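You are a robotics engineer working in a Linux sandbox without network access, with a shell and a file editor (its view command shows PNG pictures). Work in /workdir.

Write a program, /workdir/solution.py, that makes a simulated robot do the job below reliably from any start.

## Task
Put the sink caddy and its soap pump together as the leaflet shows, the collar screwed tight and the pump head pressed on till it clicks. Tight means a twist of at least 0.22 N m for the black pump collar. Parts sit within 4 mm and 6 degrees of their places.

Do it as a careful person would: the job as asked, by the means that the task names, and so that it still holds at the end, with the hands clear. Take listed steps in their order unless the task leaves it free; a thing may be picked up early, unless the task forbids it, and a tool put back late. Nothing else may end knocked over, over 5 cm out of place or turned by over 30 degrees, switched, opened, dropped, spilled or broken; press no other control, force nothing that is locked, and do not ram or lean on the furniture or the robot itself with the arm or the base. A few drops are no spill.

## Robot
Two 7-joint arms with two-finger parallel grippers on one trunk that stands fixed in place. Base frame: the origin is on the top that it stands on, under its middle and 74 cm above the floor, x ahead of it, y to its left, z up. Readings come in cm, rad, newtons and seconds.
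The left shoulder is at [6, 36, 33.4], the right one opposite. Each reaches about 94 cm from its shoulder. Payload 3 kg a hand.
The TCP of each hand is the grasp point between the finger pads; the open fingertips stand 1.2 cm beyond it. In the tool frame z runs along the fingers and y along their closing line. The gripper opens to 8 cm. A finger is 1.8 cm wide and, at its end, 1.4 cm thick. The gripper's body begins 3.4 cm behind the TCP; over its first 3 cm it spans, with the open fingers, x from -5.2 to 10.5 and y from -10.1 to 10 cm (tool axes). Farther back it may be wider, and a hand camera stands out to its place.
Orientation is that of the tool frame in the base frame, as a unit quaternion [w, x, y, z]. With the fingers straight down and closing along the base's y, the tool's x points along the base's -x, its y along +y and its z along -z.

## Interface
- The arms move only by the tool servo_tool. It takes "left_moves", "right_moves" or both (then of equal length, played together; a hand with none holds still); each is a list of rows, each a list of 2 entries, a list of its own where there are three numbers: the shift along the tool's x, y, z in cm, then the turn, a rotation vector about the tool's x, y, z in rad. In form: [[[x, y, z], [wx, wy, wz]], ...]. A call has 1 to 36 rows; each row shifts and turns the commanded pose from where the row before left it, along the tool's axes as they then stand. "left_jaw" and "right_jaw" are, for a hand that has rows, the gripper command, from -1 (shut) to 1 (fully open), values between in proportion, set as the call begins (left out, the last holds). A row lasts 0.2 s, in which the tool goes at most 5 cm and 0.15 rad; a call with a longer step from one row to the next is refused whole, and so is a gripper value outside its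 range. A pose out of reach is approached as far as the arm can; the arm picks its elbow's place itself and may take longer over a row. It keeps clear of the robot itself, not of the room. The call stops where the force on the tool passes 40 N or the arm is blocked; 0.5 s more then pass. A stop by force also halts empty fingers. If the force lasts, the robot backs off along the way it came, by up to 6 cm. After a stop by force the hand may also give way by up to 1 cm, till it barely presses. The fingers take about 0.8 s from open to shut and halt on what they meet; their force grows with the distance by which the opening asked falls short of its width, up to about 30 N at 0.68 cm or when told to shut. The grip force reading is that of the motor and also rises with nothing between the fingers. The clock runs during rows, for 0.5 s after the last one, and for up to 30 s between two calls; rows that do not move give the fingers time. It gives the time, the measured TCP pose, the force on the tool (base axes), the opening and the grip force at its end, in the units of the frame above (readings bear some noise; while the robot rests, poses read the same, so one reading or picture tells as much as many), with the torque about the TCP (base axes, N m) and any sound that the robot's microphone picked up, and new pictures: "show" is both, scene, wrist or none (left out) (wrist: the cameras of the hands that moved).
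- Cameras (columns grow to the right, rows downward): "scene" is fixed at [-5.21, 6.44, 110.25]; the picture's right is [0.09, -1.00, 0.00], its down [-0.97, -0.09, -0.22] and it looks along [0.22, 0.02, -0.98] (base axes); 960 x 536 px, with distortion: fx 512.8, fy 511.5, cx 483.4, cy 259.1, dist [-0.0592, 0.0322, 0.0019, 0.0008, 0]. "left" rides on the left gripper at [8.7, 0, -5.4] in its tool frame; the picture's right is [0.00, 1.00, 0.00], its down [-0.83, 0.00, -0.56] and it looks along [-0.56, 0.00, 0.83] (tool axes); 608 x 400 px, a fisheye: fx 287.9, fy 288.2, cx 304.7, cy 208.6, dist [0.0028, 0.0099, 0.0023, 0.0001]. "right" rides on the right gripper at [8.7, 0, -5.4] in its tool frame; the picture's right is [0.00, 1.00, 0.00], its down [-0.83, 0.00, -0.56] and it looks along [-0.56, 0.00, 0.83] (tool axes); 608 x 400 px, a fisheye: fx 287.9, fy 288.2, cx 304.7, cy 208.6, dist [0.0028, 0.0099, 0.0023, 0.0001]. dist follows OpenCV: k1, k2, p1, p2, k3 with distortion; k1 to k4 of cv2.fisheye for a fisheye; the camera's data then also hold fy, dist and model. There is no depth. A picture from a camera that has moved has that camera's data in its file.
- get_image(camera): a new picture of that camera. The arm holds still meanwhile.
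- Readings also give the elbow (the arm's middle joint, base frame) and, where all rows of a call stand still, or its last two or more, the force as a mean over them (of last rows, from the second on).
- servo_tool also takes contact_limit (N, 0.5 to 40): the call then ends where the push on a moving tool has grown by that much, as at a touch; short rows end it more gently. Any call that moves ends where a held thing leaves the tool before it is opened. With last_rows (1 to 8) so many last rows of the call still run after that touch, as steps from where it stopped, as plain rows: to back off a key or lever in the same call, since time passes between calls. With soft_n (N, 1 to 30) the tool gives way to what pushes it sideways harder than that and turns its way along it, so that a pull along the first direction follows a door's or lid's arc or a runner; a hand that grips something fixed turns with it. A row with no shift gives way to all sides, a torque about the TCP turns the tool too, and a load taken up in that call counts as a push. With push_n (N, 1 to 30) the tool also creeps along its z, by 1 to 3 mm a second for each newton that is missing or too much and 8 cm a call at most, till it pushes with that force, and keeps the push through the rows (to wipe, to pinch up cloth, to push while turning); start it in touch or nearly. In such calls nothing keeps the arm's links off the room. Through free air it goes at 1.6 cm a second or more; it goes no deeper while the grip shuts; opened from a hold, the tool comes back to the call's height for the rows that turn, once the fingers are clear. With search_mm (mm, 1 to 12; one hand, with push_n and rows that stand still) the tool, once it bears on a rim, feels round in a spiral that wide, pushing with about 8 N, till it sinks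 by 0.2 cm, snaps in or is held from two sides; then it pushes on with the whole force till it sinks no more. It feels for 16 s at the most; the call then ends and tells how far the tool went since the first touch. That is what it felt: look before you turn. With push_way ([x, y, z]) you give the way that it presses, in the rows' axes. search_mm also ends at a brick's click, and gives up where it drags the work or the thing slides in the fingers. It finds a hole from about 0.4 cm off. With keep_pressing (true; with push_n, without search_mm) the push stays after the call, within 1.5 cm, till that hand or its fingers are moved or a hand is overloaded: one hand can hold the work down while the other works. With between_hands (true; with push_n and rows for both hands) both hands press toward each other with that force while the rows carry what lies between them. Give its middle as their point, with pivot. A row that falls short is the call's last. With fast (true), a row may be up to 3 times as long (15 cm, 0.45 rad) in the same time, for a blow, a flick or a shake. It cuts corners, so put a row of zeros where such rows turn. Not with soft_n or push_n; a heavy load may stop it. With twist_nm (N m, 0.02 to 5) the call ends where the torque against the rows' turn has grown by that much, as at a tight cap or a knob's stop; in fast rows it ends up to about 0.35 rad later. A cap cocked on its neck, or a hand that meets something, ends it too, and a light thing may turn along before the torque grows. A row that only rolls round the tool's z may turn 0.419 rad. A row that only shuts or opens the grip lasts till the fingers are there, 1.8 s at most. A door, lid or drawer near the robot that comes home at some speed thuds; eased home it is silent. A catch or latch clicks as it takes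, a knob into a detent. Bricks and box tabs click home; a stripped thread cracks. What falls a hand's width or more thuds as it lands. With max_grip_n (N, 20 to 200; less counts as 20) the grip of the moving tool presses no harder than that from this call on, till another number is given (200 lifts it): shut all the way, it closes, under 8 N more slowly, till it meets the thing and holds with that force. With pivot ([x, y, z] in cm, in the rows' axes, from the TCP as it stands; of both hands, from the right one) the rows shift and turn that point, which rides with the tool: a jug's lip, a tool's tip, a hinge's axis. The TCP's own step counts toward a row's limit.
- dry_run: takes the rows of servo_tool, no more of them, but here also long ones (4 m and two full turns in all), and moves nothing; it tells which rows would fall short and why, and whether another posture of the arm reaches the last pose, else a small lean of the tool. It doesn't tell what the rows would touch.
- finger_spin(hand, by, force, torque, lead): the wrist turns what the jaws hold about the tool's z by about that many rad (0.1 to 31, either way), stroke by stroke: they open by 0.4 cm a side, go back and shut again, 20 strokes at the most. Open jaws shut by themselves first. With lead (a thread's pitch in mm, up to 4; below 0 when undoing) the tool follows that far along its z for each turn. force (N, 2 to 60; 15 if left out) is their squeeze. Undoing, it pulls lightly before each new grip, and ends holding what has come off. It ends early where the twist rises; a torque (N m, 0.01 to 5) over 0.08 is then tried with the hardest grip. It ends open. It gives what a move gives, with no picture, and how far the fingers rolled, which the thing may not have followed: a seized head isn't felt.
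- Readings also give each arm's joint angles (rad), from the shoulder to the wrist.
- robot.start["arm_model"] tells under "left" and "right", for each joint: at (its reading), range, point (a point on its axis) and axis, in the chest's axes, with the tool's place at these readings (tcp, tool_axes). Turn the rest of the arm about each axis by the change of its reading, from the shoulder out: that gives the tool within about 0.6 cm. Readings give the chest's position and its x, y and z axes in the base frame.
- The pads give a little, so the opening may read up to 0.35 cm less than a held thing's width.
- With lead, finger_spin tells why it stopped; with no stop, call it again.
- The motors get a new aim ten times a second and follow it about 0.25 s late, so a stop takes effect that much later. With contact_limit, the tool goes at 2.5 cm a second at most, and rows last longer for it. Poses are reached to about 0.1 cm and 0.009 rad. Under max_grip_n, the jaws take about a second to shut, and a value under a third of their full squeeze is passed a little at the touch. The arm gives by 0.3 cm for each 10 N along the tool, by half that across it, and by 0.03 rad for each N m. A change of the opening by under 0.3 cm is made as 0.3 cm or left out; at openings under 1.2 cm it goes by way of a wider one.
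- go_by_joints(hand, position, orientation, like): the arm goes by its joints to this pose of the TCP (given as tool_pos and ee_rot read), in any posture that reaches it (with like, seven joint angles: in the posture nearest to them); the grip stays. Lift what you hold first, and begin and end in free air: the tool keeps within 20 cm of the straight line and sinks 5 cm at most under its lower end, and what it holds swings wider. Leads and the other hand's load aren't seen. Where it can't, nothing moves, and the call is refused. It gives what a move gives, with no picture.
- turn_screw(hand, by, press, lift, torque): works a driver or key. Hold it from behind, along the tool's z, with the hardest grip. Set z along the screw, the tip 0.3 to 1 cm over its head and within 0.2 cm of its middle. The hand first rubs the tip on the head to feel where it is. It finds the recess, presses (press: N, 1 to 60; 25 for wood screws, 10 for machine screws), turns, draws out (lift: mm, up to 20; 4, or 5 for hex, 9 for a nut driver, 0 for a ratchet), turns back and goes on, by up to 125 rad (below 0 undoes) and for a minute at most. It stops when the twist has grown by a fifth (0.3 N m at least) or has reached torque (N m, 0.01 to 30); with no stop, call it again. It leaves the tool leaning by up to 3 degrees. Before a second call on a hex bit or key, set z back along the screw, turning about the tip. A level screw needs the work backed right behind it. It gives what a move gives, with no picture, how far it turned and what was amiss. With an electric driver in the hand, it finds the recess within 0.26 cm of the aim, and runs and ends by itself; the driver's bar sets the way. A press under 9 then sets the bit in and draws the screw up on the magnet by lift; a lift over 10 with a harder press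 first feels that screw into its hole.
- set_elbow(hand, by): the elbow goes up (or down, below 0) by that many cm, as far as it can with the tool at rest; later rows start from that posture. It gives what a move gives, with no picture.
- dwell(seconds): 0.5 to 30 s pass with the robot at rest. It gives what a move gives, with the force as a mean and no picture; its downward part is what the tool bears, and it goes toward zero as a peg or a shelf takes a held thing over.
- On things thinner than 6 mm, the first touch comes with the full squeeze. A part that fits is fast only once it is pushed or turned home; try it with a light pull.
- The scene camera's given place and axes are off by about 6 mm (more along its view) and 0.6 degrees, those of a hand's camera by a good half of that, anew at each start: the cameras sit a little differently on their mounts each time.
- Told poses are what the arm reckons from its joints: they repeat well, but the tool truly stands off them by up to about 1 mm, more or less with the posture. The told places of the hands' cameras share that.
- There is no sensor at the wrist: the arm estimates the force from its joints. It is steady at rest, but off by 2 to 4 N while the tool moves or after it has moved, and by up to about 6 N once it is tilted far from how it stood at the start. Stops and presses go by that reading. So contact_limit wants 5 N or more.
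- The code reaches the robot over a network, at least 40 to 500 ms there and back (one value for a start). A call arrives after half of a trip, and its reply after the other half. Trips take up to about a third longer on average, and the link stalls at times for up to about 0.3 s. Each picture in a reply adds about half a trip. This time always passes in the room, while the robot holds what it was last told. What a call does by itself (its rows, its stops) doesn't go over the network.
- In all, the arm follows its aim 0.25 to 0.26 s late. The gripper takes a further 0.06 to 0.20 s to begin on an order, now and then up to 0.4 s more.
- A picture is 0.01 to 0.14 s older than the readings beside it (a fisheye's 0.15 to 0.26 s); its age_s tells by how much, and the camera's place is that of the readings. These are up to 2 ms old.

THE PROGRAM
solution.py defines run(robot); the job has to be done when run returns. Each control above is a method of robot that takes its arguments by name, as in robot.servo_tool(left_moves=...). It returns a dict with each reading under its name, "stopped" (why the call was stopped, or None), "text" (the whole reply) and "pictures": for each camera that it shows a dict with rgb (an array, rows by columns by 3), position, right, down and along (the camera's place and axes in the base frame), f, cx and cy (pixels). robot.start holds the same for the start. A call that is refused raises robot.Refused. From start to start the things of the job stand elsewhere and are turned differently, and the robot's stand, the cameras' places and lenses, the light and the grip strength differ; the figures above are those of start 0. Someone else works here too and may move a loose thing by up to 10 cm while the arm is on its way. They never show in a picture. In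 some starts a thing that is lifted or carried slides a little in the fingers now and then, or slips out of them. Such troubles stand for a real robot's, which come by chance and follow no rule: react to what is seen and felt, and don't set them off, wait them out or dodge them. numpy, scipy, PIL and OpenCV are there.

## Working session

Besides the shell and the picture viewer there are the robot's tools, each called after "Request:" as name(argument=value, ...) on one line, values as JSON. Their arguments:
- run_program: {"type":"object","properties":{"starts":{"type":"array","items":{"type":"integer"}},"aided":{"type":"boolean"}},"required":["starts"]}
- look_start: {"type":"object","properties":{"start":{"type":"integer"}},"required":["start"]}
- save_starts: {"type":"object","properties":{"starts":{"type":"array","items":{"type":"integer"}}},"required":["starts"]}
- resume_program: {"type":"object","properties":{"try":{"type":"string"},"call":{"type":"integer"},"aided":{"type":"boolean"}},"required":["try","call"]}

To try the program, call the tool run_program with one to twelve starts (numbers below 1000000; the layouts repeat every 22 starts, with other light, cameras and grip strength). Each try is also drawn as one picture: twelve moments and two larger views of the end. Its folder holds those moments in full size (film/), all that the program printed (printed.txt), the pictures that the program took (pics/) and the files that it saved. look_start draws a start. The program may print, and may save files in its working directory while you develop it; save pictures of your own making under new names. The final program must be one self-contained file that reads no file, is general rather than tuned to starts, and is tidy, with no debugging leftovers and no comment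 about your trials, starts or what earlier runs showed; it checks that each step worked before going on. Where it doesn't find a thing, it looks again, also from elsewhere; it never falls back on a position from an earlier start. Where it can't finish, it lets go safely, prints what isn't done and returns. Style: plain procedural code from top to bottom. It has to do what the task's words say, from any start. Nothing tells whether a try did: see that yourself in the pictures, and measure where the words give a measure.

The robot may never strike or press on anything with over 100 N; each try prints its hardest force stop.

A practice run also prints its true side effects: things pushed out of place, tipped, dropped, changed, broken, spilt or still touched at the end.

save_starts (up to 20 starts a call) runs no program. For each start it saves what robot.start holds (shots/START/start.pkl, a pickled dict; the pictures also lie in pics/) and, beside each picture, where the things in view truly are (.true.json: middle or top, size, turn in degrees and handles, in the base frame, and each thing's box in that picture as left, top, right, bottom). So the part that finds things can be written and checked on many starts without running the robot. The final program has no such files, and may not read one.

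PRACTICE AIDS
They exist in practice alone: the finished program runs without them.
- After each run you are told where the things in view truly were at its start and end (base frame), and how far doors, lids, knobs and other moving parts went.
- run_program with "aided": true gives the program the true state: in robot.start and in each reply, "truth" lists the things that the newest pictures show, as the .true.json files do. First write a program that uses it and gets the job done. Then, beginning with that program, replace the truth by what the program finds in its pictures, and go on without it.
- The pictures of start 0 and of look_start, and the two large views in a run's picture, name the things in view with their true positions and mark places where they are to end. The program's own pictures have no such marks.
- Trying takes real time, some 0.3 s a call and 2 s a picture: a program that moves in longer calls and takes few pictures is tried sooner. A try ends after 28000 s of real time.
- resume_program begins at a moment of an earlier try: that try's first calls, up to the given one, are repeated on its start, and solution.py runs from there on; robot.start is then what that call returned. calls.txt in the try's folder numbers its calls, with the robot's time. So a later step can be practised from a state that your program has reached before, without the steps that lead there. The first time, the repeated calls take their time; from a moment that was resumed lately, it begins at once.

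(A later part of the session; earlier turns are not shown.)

```bash
cd /workdir; wc -l src/*; cat modes.json
```

```text
    77 src/10_geometry.py
    83 src/20_shapes.py
   106 src/22_models.py
   119 src/30_camera.py
   173 src/35_fit.py
   300 src/40_see.py
   214 src/50_arm.py
   234 src/60_motion.py
    93 src/65_watch.py
   183 src/70_plan.py
   164 src/75_stock.py
   265 src/80_handle.py
   181 src/85_places.py
   302 src/90_steps.py
  2494 total
{"max":8,"cap":2200}
```

```bash
cd /workdir; cat src/50_arm.py src/60_motion.py
```

```text
# ---------------------------------------------------------------- the arms' reach and room

def make_arm(hand, reply):
    """The arm's joints, and a row of balls (link, middle, radius) that covers its links."""
    model = reply['arm_model'][hand]
    chest = shift(reply['chest position'])
    chest[:3, :3] = np.transpose(reply['chest axes'])
    point, axis = moved(chest, model['point']), unit(np.array(model['axis']) @ chest[:3, :3].T)
    tool = shift(model['tcp'])
    tool[:3, :3] = Rotation.from_matrix(np.transpose(model['tool_axes'])).as_matrix()
    tool = chest @ tool
    shoulder, elbow, wrist = point[0], point[3], point[4]
    upper = unit(point[2] - shoulder)
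    fore = axis[4] * np.sign(axis[4] @ (wrist - elbow))
    balls = [(0, shoulder - Z * down, radius) for down, radius in ((28, 7.2), (20, 6.8), (12, 6.8))]
    balls += [(0, shoulder - Z * 28 - X * 7, 10.0)]
    balls += [(1, shoulder + axis[1] * side, 6.6) for side in (-6.5, 0, 6.5)]
    balls += [(2, shoulder + upper * out, 6.6) for out in (10, 17, 24)]
    balls += [(3, elbow + axis[3] * side, 6.2) for side in (-5.5, 0, 5.5)]
    balls += [(4, wrist - fore * back, 6.2) for back in (32, 25)]
    balls += [(5, wrist - fore * back + axis[5] * side, radius)
              for back, radius in ((17, 4.6), (9, 4.6), (0, 5.2)) for side in (-6.5, 0, 6.5)]
    balls += [(6, moved(tool, -Z * back), radius) for back, radius in ((13, 4.6), (17, 4.6), (21, 5.0), (26, 4.8))]
    balls += [(7, moved(tool, [0, side, -back]), 4.0) for side in (-7, -2.5, 2.5, 7) for back in (6.5, 11)]
    balls += [(7, moved(tool, middle), 2.6) for middle in ([8.7, 0, -5.4], [0, 4, -1], [0, -4, -1], [0, 0, -1])]
    link, middle, radius = (np.array(column) for column in zip(*balls))
    low, high = np.transpose(model['range'])
    return Record(at=np.array(model['at']), point=point, axis=axis, tool=tool, low=low, high=high,
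                  link=link, middle=middle, radius=radius, rest=np.array([0, -0.6, 0, 2.5, 0, 1.24, -0.3]))


def link_poses(hand, joints):
    """For rows of joint angles, how each of the eight links has moved."""
    arm = world.arms[hand]
    angle = (np.atleast_2d(joints) - arm.at)[..., None, None]
    cross = np.cross(np.eye(3)[None], arm.axis[:, None])
    steps = np.tile(np.eye(4), (len(angle), 8, 1, 1))
    steps[:, 1:, :3, :3] = np.eye(3) + np.sin(angle) * cross + (1 - np.cos(angle)) * (cross @ cross)
    steps[:, 1:, :3, 3] = arm.point - (steps[:, 1:, :3, :3] @ arm.point[..., None])[..., 0]
    for link in range(2, 8):
        steps[:, link] = steps[:, link - 1] @ steps[:, link]
    return steps


def tool_poses(hand, joints):
    return link_poses(hand, joints)[:, 7] @ world.arms[hand].tool


def ball_places(hand, joints):
    arm = world.arms[hand]
    links = link_poses(hand, joints)[:, arm.link]
    return (links[..., :3, :3] @ arm.middle[..., None])[..., 0] + links[..., :3, 3]


def solve_joints(hand, goals, seeds, rounds=60, ease=0.0):
    """Joint angles for each goal from its seed, and whether they reach it; ease pulls off the joints' limits."""
    arm = world.arms[hand]
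    joints = np.array(np.broadcast_to(seeds, (len(goals), 7)), float)
    for done in range(rounds + 1):
        links = link_poses(hand, joints)
        tool = links[:, 7] @ arm.tool
        miss = np.hstack([(goals[:, :3, 3] - tool[:, :3, 3]) / 30, turn_of(goals @ np.swapaxes(tool * (np.arange(4) < 3), 1, 2))])
        if done == rounds:
            return joints, np.linalg.norm(miss, axis=1) < 0.004
        axis = (links[:, :7, :3, :3] @ arm.axis[..., None])[..., 0]
        point = (links[:, :7, :3, :3] @ arm.point[..., None])[..., 0] + links[:, :7, :3, 3]
        rates = np.swapaxes(np.concatenate([np.cross(axis, tool[:, None, :3, 3] - point) / 30, axis], axis=2), 1, 2)
        pull = np.exp((arm.low - joints) / 0.15) - np.exp((joints - arm.high) / 0.15)
        pull = pull * ease * (done < rounds - 12)
        rest = miss - (rates @ pull[..., None])[..., 0]
        square = rates @ np.swapaxes(rates, 1, 2) + np.eye(6) * 0.002
        step = pull + (np.swapaxes(rates, 1, 2) @ np.linalg.solve(square, rest[..., None]))[..., 0]
        step *= np.minimum(1, 0.4 / (np.abs(step).max(axis=1, keepdims=True) + 1e-9))
        joints = np.clip(joints + step, arm.low + 0.02, arm.high - 0.02)


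@cache
def hand_boxes(gap):
    """Middles and half sizes of boxes, in the tool's axes, that cover the hand with a little to spare."""
    boxes = [((-2.6, -10.5, -10), (2.6, 10.5, -3.15)), ((-3.4, -6, -10), (3.4, 6, -5.5)),
             ((-4.7, -9.3, -15), (4.7, 9.3, -9.8)), ((-1.5, -10.5, -13), (1.5, 10.5, -9.8)),
             ((-5.5, -2.2, -8.5), (-2, 2.2, -3.8)), ((6.5, -2.0, -7.8), (10.8, 2.0, -3.3)), ((2, -1, -10.3), (7.5, 1, -5.7))]
    for side in (-1, 1):
        boxes += [((-0.95, side * gap / 2, -0.8), (0.95, side * (gap / 2 + 1.45), 1.2)),
                  ((-1.1, side * (gap / 2 + 0.3), -2.0), (1.1, side * (gap / 2 + 2.2), -0.8)),
                  ((-1.2, side * (gap / 2 + 0.6), -3.4), (1.2, side * (gap / 2 + 2.7), -2.0))]
    boxes = np.array(boxes, float)
    return boxes.mean(axis=1), np.abs(boxes[:, 1] - boxes[:, 0]) / 2


def box_corners(middles, halves):
    signs = np.array([[x, y, z] for x in (-1, 1) for y in (-1, 1) for z in (-1, 1)])
    return (middles[:, None] + halves[:, None] * signs).reshape(-1, 3)


def obstacles(skip=(), above=-1.0):
    """Points on all the known things, but those in skip."""
    clouds = [moved(pose_of(t), t.shape.cloud) for t in world.things.values() if t.name not in skip]
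    points = np.concatenate(clouds + [[[0, 0, 500]]])
    return cKDTree(points[points[:, 2] > above])


def wall_room(points):
    """The distance to the walls, the wall shelf, what stands on the next table and, till it is found, where the leaflet may be."""
    x, y, z = np.moveaxis(points - world.origin, -1, 0)
    leaflet = np.max([0.8 * (16 - x) + 0.6 * z, np.abs(y) - 34, z - 26.5], axis=0) + 100 * ('leaflet' in world.things)
    return np.min([40 - x, 59.5 - y, np.maximum(13 - x, 76 - z), np.maximum(y + 61, z - 30), leaflet], axis=0)


def foot_room(tools):
    """The room between the hand and the zones that the robot keeps free round its arms' feet."""
    points = np.array([[7.6, 0, -7.4], [-2.3, 0, -5.4], [0, 7.3, -5.6], [0, -7.3, -5.6], [0, 3.7, -5.6], [0, -3.7, -5.6]])
    points = points @ np.swapaxes(tools[:, :3, :3], 1, 2) + tools[:, None, :3, 3]
    points[..., 2] -= np.clip(points[..., 2], 8, 13.5)
    return np.min([np.linalg.norm(points - world.arms[hand].point[0] * [1.02, 0.99, 0], axis=2) for hand in HANDS], axis=(0, 2)) - 13.35


def box_room(points, gap):
    """The least distance of points, given in the tool's axes, from the hand."""
    x, y, z = points.T.astype(np.float32)
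    near = np.flatnonzero((np.abs(x - 2.6) < 12.2) & (np.abs(y) < 14.5) & (np.abs(z + 6.9) < 12.1))
    if len(near) == 0:
        return 4.0
    middles, halves = np.float32(hand_boxes(gap))
    out = [np.abs(values[near] - middles[:, k, None]) - halves[:, k, None] for k, values in enumerate((x, y, z))]
    inside = np.maximum(np.maximum(out[0], out[1]), out[2]).min()
    return float(inside if inside < 0 else np.sqrt(sum(np.maximum(side, 0) ** 2 for side in out).min()))


def hand_room(tools, gap, tree, load=None):
    """The free room, up to 4 cm, round the hand and the points it carries, for each tool pose."""
    tools = np.asarray(tools)
    corners = box_corners(*hand_boxes(gap))
    hull = np.vstack([[[0, -5, -8], [0, 5, -8], [5, 0, -6], [0, 0, -2]], corners, np.zeros((0, 3)) if load is None else load])
    hull = hull @ np.swapaxes(tools[:, :3, :3], 1, 2) + tools[:, None, :3, 3]
    room = np.minimum(hull[..., 2] - world.floor, wall_room(hull) - 1).min(axis=1).clip(None, foot_room(tools).clip(None, 4))
    close = (tree.query(hull[:, :4], distance_upper_bound=14)[0] < [14, 14, 11, 11.5]).any(axis=1)
    points = tree.data[((tree.data > hull.min(axis=(0, 1)) - 4) & (tree.data < hull.max(axis=(0, 1)) + 4)).all(axis=1)]
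    for i in np.flatnonzero(close & (room > -1)):
        room[i] = min(room[i], box_room((points - tools[i, :3, 3]) @ tools[i, :3, :3], gap))
    if load is not None:
        room = np.minimum(room, tree.query(hull[:, -len(load):], distance_upper_bound=4.2)[0].min(axis=1) - 0.2)
    return room


def arms_apart(hand, balls, others):
    """The room between the arm's balls and the other arm in any of its postures."""
    arm, other = world.arms[hand], world.arms[OTHER[hand]]
    theirs = ball_places(OTHER[hand], others)
    apart = cdist(balls[:, arm.link > 1].reshape(-1, 3), theirs.reshape(-1, 3)) - np.tile(other.radius, len(theirs))
    return (apart.min(axis=1).reshape(len(balls), -1) - arm.radius[arm.link > 1]).min(axis=1) - 1.5


def arm_room(hand, joints, tree, others=None):
    """The free room round the arm's links, for each row of joint angles; others are the other arm's angles."""
    arm = world.arms[hand]
    balls = ball_places(hand, joints)
    links, swinging = (arm.link > 1) & (arm.link < 7), arm.link > 1
    room = np.minimum(wall_room(balls) - 1.5, balls[..., 2] - 0.5 - world.floor)
    room = np.minimum(room, np.minimum(tree.query(balls, distance_upper_bound=14)[0], 14) - 0.5)
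    room = (room - arm.radius)[:, links].min(axis=1)
    mast = np.hypot(balls[..., 0] + 1, balls[..., 1]) - np.where(balls[..., 2] < 25, 7.5, 4.5) - arm.radius
    apart = arms_apart(hand, balls, joints_now(OTHER[hand]) if others is None else others)
    outer, inner = arm.link >= 5, arm.link <= 1
    folded = np.linalg.norm(balls[:, outer, None] - balls[:, None, inner], axis=3) - arm.radius[inner]
    folded -= (arm.radius + np.where(arm.link == 6, 2.0, 1.0))[outer, None]
    return np.min([room, mast[:, swinging].min(axis=1), apart, folded.min(axis=(1, 2))], axis=0)


def posture_cost(hand, joints):
    """Low for postures that are far from the joints' limits and free to move every way."""
    arm = world.arms[hand]
    margin = np.minimum(joints - arm.low, arm.high - joints)
    links = link_poses(hand, joints)
    axis = (links[:, :7, :3, :3] @ arm.axis[..., None])[..., 0]
    point = (links[:, :7, :3, :3] @ arm.point[..., None])[..., 0] + links[:, :7, :3, 3]
    rates = np.concatenate([np.cross(axis, (links[:, 7] @ arm.tool)[:, None, :3, 3] - point) / 30, axis], axis=2)
    freedom = np.linalg.svd(rates, compute_uv=False)[:, -1]
    return (3 * np.exp(-margin / 0.12).sum(axis=1) + 3 * np.exp(-freedom / 0.08)
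            + 0.15 * (joints[:, [2, 4]] ** 2).sum(axis=1))


def postures(hand, chains, tree, others=None):
    """For each chain of nearby tool poses, the best joint angles along it and their cost (inf: out of reach)."""
    arm, now = world.arms[hand], joints_now(hand)
    chains = np.asarray(chains)
    seeds = np.array([now, [0, 0, 0, 2.3, 0, 0.8, 0]] + [np.array(seed) * [side, 1, side, 1, side, 1, 1] for side in (-1, 1) for seed in (
        [-0.2, 0.35, 0, 2.85, 2.55, -0.05, 0], [-0.4, 0.3, 0, 2.8, 1.5, 0, 0], [-0.8, 0.3, 1, 2.3, 0, 0.7, 0],
        [-0.9, 0.8, 1.2, 2.0, -1.2, 0.9, 0])])
    goals = np.repeat(chains, len(seeds), axis=0)
    joints = np.tile(seeds, (len(chains), 1))
    fresh = np.arange(len(joints)) % len(seeds) > 0
    bearing = np.arctan2(*(goals[:, 0, 1::-1, 3] - arm.point[0, 1::-1]).T) * arm.axis[0, 2]
    joints[fresh, 0] += bearing[fresh]
    roll = turn_of(inverse(tool_poses(hand, joints)) @ goals[:, 0])[:, 2] * np.sign(arm.axis[6] @ arm.tool[:3, 2])
    centre = (arm.low[6] + arm.high[6]) / 2
    joints[fresh, 6] = (centre + (joints[:, 6] + roll - centre + np.pi) % (2 * np.pi) - np.pi)[fresh]
    cost, route = np.zeros(len(joints)), []
    for k in range(chains.shape[1]):
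        good = np.isfinite(cost)
        joints = joints.copy()
        if good.any():
            joints[good], reached = solve_joints(hand, goals[good, k], joints[good], 14 if k else 50, 0 if k else 0.25)
            room = arm_room(hand, joints[good], tree, others)
            here = posture_cost(hand, joints[good]) + 1.5 * np.exp(-room / 2)
            if k:
                here += 3 * np.maximum(np.abs(joints - route[-1])[good].max(axis=1) - 0.5, 0)
            cost[good] = np.where(reached & (room > 0), np.maximum(cost[good], here), np.inf)
        route.append(joints)
    cost += 0.04 * np.abs(route[0] - now).sum(axis=1)
    best = cost.reshape(len(chains), -1).argmin(axis=1) + np.arange(len(chains)) * len(seeds)
    return np.stack(route, axis=1)[best], cost[best]


# ---------------------------------------------------------------- moving

def joints_now(hand):
    return np.array(world.reply[hand + '_joint angles'])


def tool_now(hand):
    pose = shift(world.reply[hand + '_tool_pos'])
    pose[:3, :3] = Rotation.from_quat(np.roll(world.reply[hand + '_ee_rot'], -1)).as_matrix()
    return pose


def gap_now(hand):
    return world.reply[hand + '_finger_gap']


def force_now(hand):
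    return np.array(world.reply[hand + '_contact_force'])


def held_by(hand):
    return [thing for thing in world.things.values() if thing.hand == hand]


def load_of(hand):
    """Points, in the tool's axes, on what the hand holds."""
    return next((moved(thing.pose, thing.rough.cloud[::3]) for thing in held_by(hand)), None)


def around(hand):
    """The obstacles that this hand has to keep clear of."""
    return obstacles([thing.name for thing in held_by(hand)])


def take_in(reply):
    world.reply = reply
    world.heard += str(reply.get('heard') or '')


def row_between(a, b):
    step = inverse(a) @ b
    return [step[:3, 3].tolist(), turn_of(step).tolist()]


def servo(hand, goals, step=3.0, still=0, **options):
    """Straight moves of the tool through the goals; returns why it stopped short, or None."""
    poses = [world.aims[hand]]
    for goal in goals:
        start = poses[-1]
        count = pieces(max(np.linalg.norm(goal[:3, 3] - start[:3, 3]) / step,
                           np.linalg.norm(turn_of(inverse(start) @ goal)) / 0.12), 1)
        poses += [blend(start, goal, (k + 1) / count) for k in range(count)]
    poses += poses[-1:] * still
    if 'jaw' in options:
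        options[hand + '_jaw'] = options.pop('jaw')
    for first in range(0, len(poses) - 1, 36):
        part = poses[first:first + 37]
        rows = [row_between(a, b) for a, b in zip(part, part[1:])]
        try:
            take_in(world.robot.servo_tool(**{hand + '_moves': rows}, **options))
        except world.robot.Refused as refusal:
            raise Trouble(f'the {hand} arm refused a move ({refusal})')
        guided = 'push_n' in options or 'soft_n' in options
        world.aims[hand] = tool_now(hand) if world.reply['stopped'] or guided else part[-1]
        if world.reply['stopped']:
            return world.reply['stopped']
    return None


def glide(hand, goals, step=1.0, **options):
    """Straight moves that have to arrive, with nothing in their way."""
    stop = servo(hand, goals, step, **options)
    for last in (False, True):
        miss = inverse(tool_now(hand)) @ goals[-1]
        if not stop and np.linalg.norm(miss[:3, 3]) < 0.3 and np.linalg.norm(turn_of(miss)) < 0.04:
            return
        world.aims[hand] = tool_now(hand)
        note('glide missed', hand, stop, miss[:3, 3], turn_of(miss), joints_now(hand), dev_text())  # DEV
        if stop or last:
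            world.troubles.append((hand, goals[-1]))
            raise Trouble(f"the {hand} hand did not arrive ({stop or 'out of reach'})")
        stop = servo(hand, goals[-1:], step, **options)


def joint_line(a, b):
    return np.linspace(a, b, pieces(np.abs(b - a).max(), 0.05) + 1)


def route_room(hand, a, b, tree):
    """The least room along the joints' straight way from a to b, beyond what is asked for there."""
    line = joint_line(a, b)
    room = arm_room(hand, line, tree)
    if room.min() < min(0, room[0] - 0.3):
        return -1.0
    tools = tool_poses(hand, line)
    room = hand_room(tools, gap_now(hand), tree, load_of(hand))
    if held_by(hand):
        others = ball_places(OTHER[hand], joints_now(OTHER[hand]))[0]
        apart = [(cdist(moved(tool, load_of(hand)[::4]), others) - world.arms[OTHER[hand]].radius).min() for tool in tools]
        room = np.minimum(room, apart)
    gone = np.linalg.norm(tools[:, :3, 3] - tools[0, :3, 3], axis=1) + 10 * np.abs(line - a).max(axis=1)
    left = np.linalg.norm(tools[:, :3, 3] - tools[-1, :3, 3], axis=1) + 10 * np.abs(line - b).max(axis=1)
    asked = np.minimum(2.5, np.minimum(room[0] - 0.25 + 0.1 * gone, room[-1] - 0.25 + 0.1 * left))
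    return (room - asked).min()


def free_postures(hand, joints, tree, room):
    """Those of the postures that leave this much room round the hand."""
    if len(joints) == 0:
        return []
    free = hand_room(tool_poses(hand, joints), gap_now(hand), tree, load_of(hand)) > room
    return list(np.asarray(joints)[free & (arm_room(hand, joints, tree) > room / 3)])


def find_route(hand, goal, tree):
    """Postures that lead from where the arm is to the goal through free air (None: no way was found)."""
    start = joints_now(hand)
    if route_room(hand, start, goal, tree) >= 0:
        return [goal]
    arm, nodes = world.arms[hand], [start, goal, *free_postures(hand, world.trails[hand][-8:], tree, 1)]
    for joints in (start, (start + goal) / 2, goal):
        tool = tool_poses(hand, joints)[0]
        outward = unit((tool[:3, 3] - arm.point[0]) * [1, 1, 0])
        lifted = [shift(Z * up + outward * out) @ tool for up, out in ((5, 0), (12, 0), (22, 0), (12, 10), (12, -10), (22, 16))]
        found, reached = solve_joints(hand, np.array(lifted), joints, 25)
        nodes += free_postures(hand, found[reached], tree, 2)
    tried = {(0, 1): False}
    for spreads in ((0.25, 0.5), (0.15, 0.4, 0.8), (0.3, 0.6, 1.0)):
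        for spread in spreads:
            part = np.clip(world.random.uniform(-0.3, 1.3, (36, 1)), 0, 1)
            extra = start * part + goal * (1 - part) + world.random.normal(0, spread, (36, 7))
            extra = np.clip(extra - np.array([0, 1, 0, 1, 0, 0, 0]) * min(spread, 0.4), arm.low + 0.1, arm.high - 0.1)
            nodes += free_postures(hand, extra, tree, 3)
        length = cdist(nodes, nodes) ** 1.2 + 0.5
        for (i, j), free in tried.items():
            length[i, j] = length[i, j] * 0.7 if free else np.inf
        for _ in range(150):
            before = dijkstra(length, indices=0, return_predecessors=True)[1]
            if before[1] < 0:
                break
            way = [1]
            while way[0] != 0:
                way.insert(0, before[way[0]])
            for i, j in zip(way, way[1:]):
                if (i, j) not in tried:
                    tried[i, j] = route_room(hand, nodes[i], nodes[j], tree) >= 0
                    length[i, j] = length[i, j] * 0.7 if tried[i, j] else np.inf
                if not tried[i, j]:
                    break
            else:
                return [nodes[k] for k in way[1:]]
    return None


def go_leg(hand, joints, goal=None, tries=4):
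    """One straight move of the joints: in halves where the tool would swing wide, in part by rows where it is refused."""
    start = joints_now(hand)
    tools = tool_poses(hand, joint_line(start, joints))
    places = tools[:, :3, 3]
    straight = np.linspace(places[0], places[-1], len(places))
    if np.linalg.norm(places - straight, axis=1).max() > 14 or places[:, 2].min() < straight[:, 2].min() - 3.5:
        go_leg(hand, (start + joints) / 2)
        return go_leg(hand, joints, goal)
    goal = tools[-1] if goal is None else goal
    world.trails[hand].append(start)
    try:
        take_in(world.robot.go_by_joints(hand=hand, position=goal[:3, 3].tolist(), like=joints.tolist(),
                                         orientation=np.roll(Rotation.from_matrix(goal[:3, :3]).as_quat(), 1).tolist()))
        world.aims[hand] = tool_now(hand) if world.reply['stopped'] else goal
    except world.robot.Refused as refusal:
        if tries == 0 or route_room(hand, start, joints, around(hand)) < -0.5:
            raise Trouble(f'the {hand} arm refused a move ({refusal})')
        if servo(hand, tools[2:len(tools) // tries + 2:2] if tries > 1 else [*tools[2::2], goal]) is None and tries > 1:
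            return go_leg(hand, joints, goal, tries - 1)
    if world.reply['stopped']:
        raise Trouble(f"the {hand} arm was stopped ({world.reply['stopped']})")


def travel(hand, goal, joints, first=True):
    """Take the tool through free air to the goal, which the arm reaches with these joint angles."""
    legs = find_route(hand, joints, around(hand))
    if legs is None and first and not world.parked[OTHER[hand]] and not held_by(OTHER[hand]):
        park(OTHER[hand], False)
        legs = find_route(hand, joints, around(hand))
    world.troubles.append((hand, goal))
    if legs is None:
        raise Trouble(f'no free way for the {hand} arm')
    world.parked[hand] = False
    for leg in legs[:-1]:
        go_leg(hand, leg)
    go_leg(hand, joints, goal)
    if np.linalg.norm((tool_now(hand) - goal)[:3, 3]) > 0.3:
        world.aims[hand] = tool_now(hand)
        glide(hand, [goal])
    world.troubles.pop()


def park(hand, first=True):
    if not world.parked[hand]:
        rest = world.arms[hand].rest
        travel(hand, tool_poses(hand, rest)[0], rest, first)
        world.parked[hand] = True


def make_way(hand, joints):
    """Park the other arm if it is near any of these postures."""
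    if not held_by(OTHER[hand]) and arms_apart(hand, ball_places(hand, joints), joints_now(OTHER[hand])).min() < 2:
        park(OTHER[hand])


def set_jaws(hand, gap, **options):
    if gap == 0 or abs(gap_now(hand) - gap) > 0.25:
        servo(hand, [], still=1, jaw=float(np.clip(gap / 4 - 1, -1, 1)), **options)


def take_view(camera):
    view = make_view(world.robot.get_image(camera=camera)['pictures'][camera], camera if camera in HANDS else None)
    dev_view(view)  # DEV
    return view


def wake(robot):
    world.robot, world.reply, world.things, world.random = robot, robot.start, {}, np.random.default_rng(1)
    world.arms = {hand: make_arm(hand, robot.start) for hand in HANDS}
    world.aims = {hand: tool_now(hand) for hand in HANDS}
    world.lenses = {hand: inverse(tool_now(hand)) @ told_camera(robot.start['pictures'][hand]) for hand in HANDS}
    world.mounts = {hand: np.eye(4) for hand in HANDS}
    world.whites = {camera: [] for camera in (None, *HANDS)}
    world.samples = {hand: variant(make_view(robot.start['pictures'][hand], hand), slopes=None) for hand in HANDS}
    world.parked, world.trails, world.heard = {hand: False for hand in HANDS}, {hand: [] for hand in HANDS}, ''
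    world.troubles, world.doubts, world.decoys, world.built = [], [], [], []
    world.origin, world.floor, world.lowest = np.array([28.0, -5.0, 0.0]), 26.0, 26.0
```

```bash
cd /workdir; cat src/70_plan.py src/65_watch.py
```

```text
# ---------------------------------------------------------------- choosing grips

# For each kind: the turns about its axis that look alike, and its grips, the better ones first (bearing, width between
# the pads, the point between them). With its spare grips a thing can only be moved to where it is easier to take.
HOLDS = {
    'bottle': (4, [(0, 5.6, Z * z) for z in (8.2, 6.5, 5.0)]),
    'barrel': (24, [(0, 2.18, Z * z) for z in (11.68, 11.9)]),
    'ball': (24, [(0, 1.4, Z * 0.85)]),
    'spring': (24, [(0, 1.45, Z * z) for z in (2.05, 1.75)]),
    'plunger': (24, [(0, 0.9, Z * z) for z in (3.7, 3.1)]),
    'collar': (24, [(0, 3.75, Z * z) for z in (2.05, 1.6)]),
    'head': (1, [(side + swing, 2.6, Z * 1.3) for swing in (0, 20, -20, 38, -38) for side in (0, 180)]),
    'post': (2, [(bearing, 1.4, Z * z) for z in (9.8, 11.2, 6.5) for bearing in (90, 0)]),
    'rail': (24, [(0, 1.75, Z * 19.45)]),
    'cup': (24, [(0, 5.6, Z * 3.4)]),
    'grid': (2, [(90, 5.6, (0, y, 1.2)) for y in (0, 1.8, -1.8, 3.2, -3.2)]),
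    'brush': (24, [(0, 3.34, Z * 6.4)]),
    'stone': (2, [(90, 3.8, (0, y, 1.6)) for y in (0, 1.6, -1.6)])}
SPARE_GRIPS = {
    'bottle': [(0, 5.6, Z * 2.5), (0, 2.95, Z * 11)],
    'barrel': [(0, 2.18, Z * 8.5), (0, 0.73, Z * 5)],
    'plunger': [(0, 1.44, Z * 0.5)],
    'head': [(side, 6.25, (-1.81, 0, 1.45)) for side in (90, 270)] + [(side, 0.7, (x, 0, 1.72)) for x in (-2.7, -3.6) for side in (0, 180)],
    'post': [(bearing, 1.4, Z * 3) for bearing in (90, 0)],
    'rail': [(0, 0.98, Z * z) for z in (11, 7, 15)],
    'cup': [(0, 5.6, Z * 2)],
    'grid': [(90, 5.6, (0, y, 1.55)) for y in (0, 1.8, -1.8, 3.4, -3.4)],
    'brush': [(0, 4.66, Z * 3.3)],
    'stone': [(0, 6.2, (x, 0, 1.6)) for x in (0, 0.9, -0.9)] + [(90, 3.8, (0, 0, 1.3))]}
BACK_OFF = 7.0


def alike(thing):
    """The turns after which the thing looks the same."""
    count, middle = HOLDS[thing.kind][0], thing.shape.middle
    turns = [turn(Z * 2 * np.pi * k / count) for k in range(count)]
    tips = {'ball': np.arange(-45, 46, 15) * DEG, 'spring': (0, np.pi), 'stone': (0, np.pi)}.get(thing.kind, (0,))
    return np.array([one @ turn_about(middle, Y * tip) for tip in tips for one in turns])


def grips(thing, tight, spare):
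    """Ways to hold the thing: the tool's pose in its axes, the width between the pads and a cost.

    For tight places the fingers open less, and the angles are drawn afresh from between the usual ones."""
    count, usual = HOLDS[thing.kind]
    found = []
    for rank, (bearing, width, point) in enumerate(usual + SPARE_GRIPS.get(thing.kind, []) * spare):
        free = count > 4 or (thing.kind == 'head' and width > 2)
        for pitch in (0, 0, 0)[:1 + 2 * tight] if thing.kind == 'ball' else range(-105, 106, 15):
            for across, deep in ((0, 0.5), (0, 0.85), (0.55, 0.85), (-0.55, 0.85)):
                swing, tip = world.random.uniform(-7.5, 7.5, 2) * tight
                pose = shift(point) @ fingers_down((bearing + swing * free) * DEG, (pitch + tip) * DEG) @ shift(-across, 0, -deep)
                if box_room(moved(inverse(pose), thing.shape.cloud), width + 0.25) > 0:
                    found.append(Record(pose=pose, width=width, open=min(8, width + (0.8 if tight else 1.6)),
                                        cost=min(0.4, 1.6 / len(usual)) * rank + 1.2 * (deep - 0.5) + abs(across)))
    return found


def lean_cost(tools):
    """Upright hands are the easiest to place."""
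    return 1.1 * angle_between(tools[..., :3, 2], -Z) ** 2


def best_chain(hand, chains, costs, tree, most=16):
    """Of these chains of tool poses, the one that costs least with its arm's posture: number, joints and cost."""
    order = np.argsort(costs)[:np.isfinite(costs).sum()][:most]
    if len(order) == 0:
        return Record(cost=np.inf)
    routes, extra = postures(hand, chains[order], tree, world.arms[OTHER[hand]].rest)
    extra += costs[order] + shun(hand, chains[order, 0])
    return Record(number=order[extra.argmin()], joints=routes[extra.argmin()], cost=extra.min(), chain=chains[order[extra.argmin()]])


def shun(hand, tools):
    """A cost for poses like those at which this hand has met trouble."""
    cost = np.zeros(len(tools))
    for other, tool in world.troubles:
        apart = np.linalg.norm(tools[:, :3, 3] - tool[:3, 3], axis=1) / 8 + np.linalg.norm(turn_of(tools @ inverse(tool)), axis=1) / 0.6
        cost += 4 * np.exp(-apart ** 2) * (other == hand)
    return cost


def chain_costs(chains, gap, scene):
    """What it costs the hand to pass these chains of poses; the second of each is the tightest."""
    costs = lean_cost(chains[:, 1])
    for k in (1, 0, *range(2, chains.shape[1])):
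        free = np.flatnonzero(np.isfinite(costs))
        if len(free):
            costs[free[hand_room(chains[free, k], gap, scene.all) < (0.07 if k == 1 else 0.3)]] = np.inf
    for k in np.flatnonzero(np.isfinite(costs)):
        costs[k] += 2.5 * np.exp(-box_room(moved(inverse(chains[k, 1]), scene.others.data), gap) / 0.6)
    return costs


def make_scene(skip, close=()):
    return Record(all=obstacles(skip), others=obstacles([*skip, *close], BOARD_TOP + 0.1))


def pick_options(thing, grip, scene):
    tools = thing.pose @ alike(thing) @ grip.pose
    lift = shift(Z * (7.5 if thing.kind == 'barrel' else 5))
    chains = np.stack([tools @ shift(-Z * BACK_OFF), tools, lift @ tools, tools @ shift(-Z * 2.5)], axis=1)
    return chains, chain_costs(chains, grip.open, scene)


def place_options(thing, grip, seat, scene):
    """The chains of tool poses that set the thing into the seat; it is let go early where the fingers need it."""
    poses = seat.pose @ alike(thing)
    for early in np.arange(0, seat.early + 0.01, 0.2):
        tools = shift(-seat.way * early) @ poses @ grip.pose
        chains = np.stack([shift(-seat.way * (seat.depth + 3)) @ poses @ grip.pose, tools, tools @ shift(-Z * BACK_OFF), tools @ shift(-Z * 2.5)], axis=1)
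        costs = chain_costs(chains, min(8, grip.width + 1.0), scene) + early + 1.2 * (tools[:, :3, 0] @ Y) ** 2
        if np.isfinite(costs).any():
            break
    return chains, costs


def make_seat(pose, depth, on=(), way=-Z, early=0.0):
    """Where a thing is to go: it comes along way, and is depth cm from its pose when it enters the things it is set on."""
    return Record(pose=pose, depth=depth, on=on, way=np.asarray(way, float), early=early)


def plan_move(thing, seat, hands, tries=3, spare=False, tight=False):
    """The best hand and grip to take the thing to the seat (None: there is none); the first hand is preferred."""
    there, here = make_scene([thing.name], seat.on), make_scene([thing.name])
    turns, options = alike(thing), []
    for grip in grips(thing, tight, spare):
        least = lean_cost(thing.pose @ turns @ grip.pose).min() + lean_cost(seat.pose @ turns @ grip.pose).min()
        options.append((grip.cost + least, len(options), grip))
    best, patience = None, 8
    for least, _, grip in sorted(options):
        if best and (1.5 * least + 1.2 > best.cost or patience <= 0) or least > 8:
            break
        pick_chains, pick_costs = pick_options(thing, grip, here)
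        if not np.isfinite(pick_costs.min()):
            continue
        place_chains, place_costs = place_options(thing, grip, seat, there)
        for rank, hand in enumerate(hands):
            cost = grip.cost + 2.0 * rank
            if not cost + pick_costs.min() + place_costs.min() + 0.7 < (best.cost if best else np.inf):
                continue
            pick = best_chain(hand, pick_chains, pick_costs, here.all)
            place = best_chain(hand, place_chains, place_costs, there.all) if np.isfinite(pick.cost) else pick
            cost += pick.cost + place.cost
            patience -= bool(best)
            if cost < (best.cost if best else np.inf):
                best = Record(hand=hand, grip=grip, cost=cost, pick=pick, turn=turns[pick.number], place=place)
    return best if best or tries == 1 else plan_move(thing, seat, hands, tries - 1, spare, True)


def plan_touch(chains, gap, name, costs=0.0):
    """The best hand, and the best of these chains of poses, to work on the named thing with the jaws open by gap (None: there is none)."""
    chains = np.concatenate([chains[:, :1] @ shift(-Z * 6), chains], axis=1)
    costs = costs + chain_costs(chains, gap, make_scene([name]))
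    ways = [variant(best_chain(hand, chains, costs, obstacles(), 48), hand=hand, gap=gap) for hand in HANDS]
    best = min(ways, key=lambda way: way.cost + 0.03 * np.linalg.norm((tool_now(way.hand) - chains[0, 0])[:3, 3]))
    return best if np.isfinite(best.cost) else None


def plan_push(thing, goal, way, far, heights, gap, off):
    """How the foremost finger goes by far along the way and so pushes the thing to the goal.

    Its tip is at one of these heights, and by off to the left of the thing's middle."""
    points, side = moved(goal, thing.shape.cloud), np.cross(Z, way)
    middle = moved(goal, thing.shape.weight) + side * off
    strip = points[(np.abs((points - middle) @ side) < 0.45) & (points[:, 2] < min(points[:, 2].max() - 0.2, max(heights) + 1.2))]
    back = middle + way * ((points - middle) @ way).min()
    leans = [turn(Z * about * DEG)[:3, 0] * lean * DEG for about in range(0, 360, 45) for lean in ((10,) if gap else (10, 20, 27, 35, 45))]
    chains, costs = [], []
    for lean, yaw, height, aside in product([Z * 0] + leans, (90, 270) if gap else (0, 90, 180, 270), heights, (0, 0.7, -0.7)):
        tool = turn(Z * np.arctan2(way[1], way[0])) @ turn(lean) @ fingers_down(yaw * DEG)
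        across = np.sign(tool[:3, 1] @ way) * (gap / 2 + np.array([0, 1.45])) if gap else (-1.45, 1.45)
        corners = moved(tool, [[x, y, 1.2] for x in (-0.95, 0.95) for y in across])
        tool = shift((back - corners.mean(axis=0)) * [1, 1, 0] + Z * (height - corners[:, 2].min()) + side * aside - way * 3) @ tool
        if foot_room(tool[None])[0] < -3 or moved(tool, box_corners(*hand_boxes(gap)))[:, 2].min() < 0:
            continue
        for _ in range(6):
            tool = shift(way * min(4, box_room(moved(inverse(tool), points), gap))) @ tool
        if box_room(moved(inverse(tool), points), gap) > -0.05 and box_room(moved(inverse(tool), strip), gap) < 0.25:
            chains.append([shift(-way * far * part) @ tool for part in (1, 0.5, 0)])
            facing = np.abs(way @ tool[:3, :2]).max()
            costs.append(1.5 * abs(aside) + height - heights[0] + 4 * np.arccos(min(1, facing)))
    return plan_touch(np.array(chains), gap, thing.name, np.array(costs)) if chains else None
# ---------------------------------------------------------------- choosing where to look from

def imagined_view(hand, tool, joints):
    other = OTHER[hand]
    return variant(world.samples[hand], tools={hand: tool, other: tool_now(other)},
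                   balls={hand: ball_places(hand, joints)[0], other: ball_places(other, joints_now(other))[0]},
                   boxes={hand: hand_boxes(8), other: hand_boxes(gap_now(other))})


def share_seen(view, point, things):
    """How much of a small cloud round the point these things and the robot leave in view."""
    toward = unit(camera_pose(view)[:3, 3] - point)
    return in_sight(point + toward * 1.5 + np.vstack([np.eye(3), -np.eye(3), [[0, 0, 0]]]) * 0.8, view, things).mean()


def watch(hand, point, cost_of, distances=(17, 21, 26, 32), ignore=(), others=None, content=1.8):
    """Bring the hand's camera to see the point; cost_of rates rays from the camera to the point."""
    lens = world.mounts[hand] @ world.lenses[hand]
    blockers = [t for t in world.things.values() if t.name not in ignore]
    tree = obstacles()
    rays = np.array([turn([-down * DEG, side * DEG, 0])[:3, 2] for side in (0, -30, 30) for down in (0, -18, 18)])
    spots = moved(lens, (rays[:, None] * np.array(distances)[:, None]).reshape(-1, 3))
    tools = [shift(point) @ fingers_down(yaw * DEG, pitch * DEG) @ shift(-spot)
             for yaw in range(0, 360, 15) for pitch in range(-45, 46, 15) for spot in spots]
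    tools = np.array([tool_now(hand)] + tools)
    cameras = tools @ lens
    rays = point - cameras[:, :3, 3]
    costs = (cost_of(unit(rays)) + np.linalg.norm(rays, axis=1) / 7 + 1.5 * angle_between(rays, cameras[:, :3, 2]) ** 2
             + 0.5 * lean_cost(tools) + 2 * ramp(tools[:, 2, 3], 12, 4) + 8 * ramp(tools[:, 0, 3], 12, 2) + shun(hand, tools))
    others = joints_now(OTHER[hand]) if others is None else others
    set_jaws(hand, 8)
    if costs[0] < costs.min() + content and share_seen(imagined_view(hand, tools[0], joints_now(hand)), point, blockers) > 0.8:
        if arms_apart(hand, ball_places(hand, joints_now(hand)), others)[0] > 0:
            return
    order = 1 + np.argsort(costs[1:] + world.random.random(len(costs) - 1) * 0.6)[:1500]
    theirs = ball_places(OTHER[hand], others).reshape(-1, 3)
    order = order[cdist(tools[order, :3, 3] - tools[order, :3, 2] * 7, theirs).min(axis=1) > 12]
    best = Record(cost=np.inf)
    for batch in np.array_split(order, max(1, len(order) // 60)):
        if len(batch) == 0 or costs[batch].min() + 1.0 > best.cost:
            break
        batch = batch[hand_room(tools[batch], 8, tree) > 2]
        if len(batch) == 0:
            continue
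        routes, extra = postures(hand, tools[batch, None], tree, others)
        for k in np.argsort(extra + costs[batch]):
            cost = extra[k] + costs[batch[k]]
            if cost < best.cost:
                cost += 8 * (1 - share_seen(imagined_view(hand, tools[batch[k]], routes[k, 0]), point, blockers))
            if cost < best.cost:
                best = Record(cost=cost, tool=tools[batch[k]], joints=routes[k, 0])
    if not np.isfinite(best.cost):
        raise Trouble(f'the {hand} camera finds no place to look from')
    note('watch', hand, best.cost, best.tool[:3, 3], best.joints)  # DEV
    travel(hand, best.tool, best.joints)


def glance(hand, point, cost_of, **options):
    """A list with the view of the point, or an empty one if the camera can't get there."""
    for _ in range(2):
        try:
            watch(hand, point, cost_of, **options)
            return [take_view(hand)]
        except Trouble as trouble:
            note('no glance:', trouble)  # DEV
            if 'stopped' in str(trouble):
                raise
    return []


def from_bearing(bearing, slope):
    """A cost for rays that do not run toward this bearing and downward by this slope."""
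    wanted = moved(turn(Z * bearing * DEG) @ turn(Y * slope * DEG), X)
    return lambda rays: 10 * angle_between(rays, wanted) ** 2


def from_afresh(views, point):
    """A cost for rays that run much like those of these views."""
    before = [point - camera_pose(view)[:3, 3] for view in views]
    return lambda rays: 6 * (np.arcsin(-rays[:, 2]) - 0.95) ** 2 + sum(6 * np.exp(-(angle_between(rays, ray) / 0.7) ** 2) for ray in before)


def from_aside(ray):
    """A cost for rays that tell little more than this one does of a level shift."""
    blind = unit(ray * [1, 1, 0])
    return lambda rays: 7 * (rays @ blind) ** 2 + 4 * (np.arcsin(-rays[:, 2]) - 0.5) ** 2


def from_front(slope):
    """A cost for rays that do not show a post from the front and a little from the right."""
    return lambda rays: from_bearing(15, slope)(rays) + 20 * np.maximum(0.1 - rays[:, 1], 0)
```

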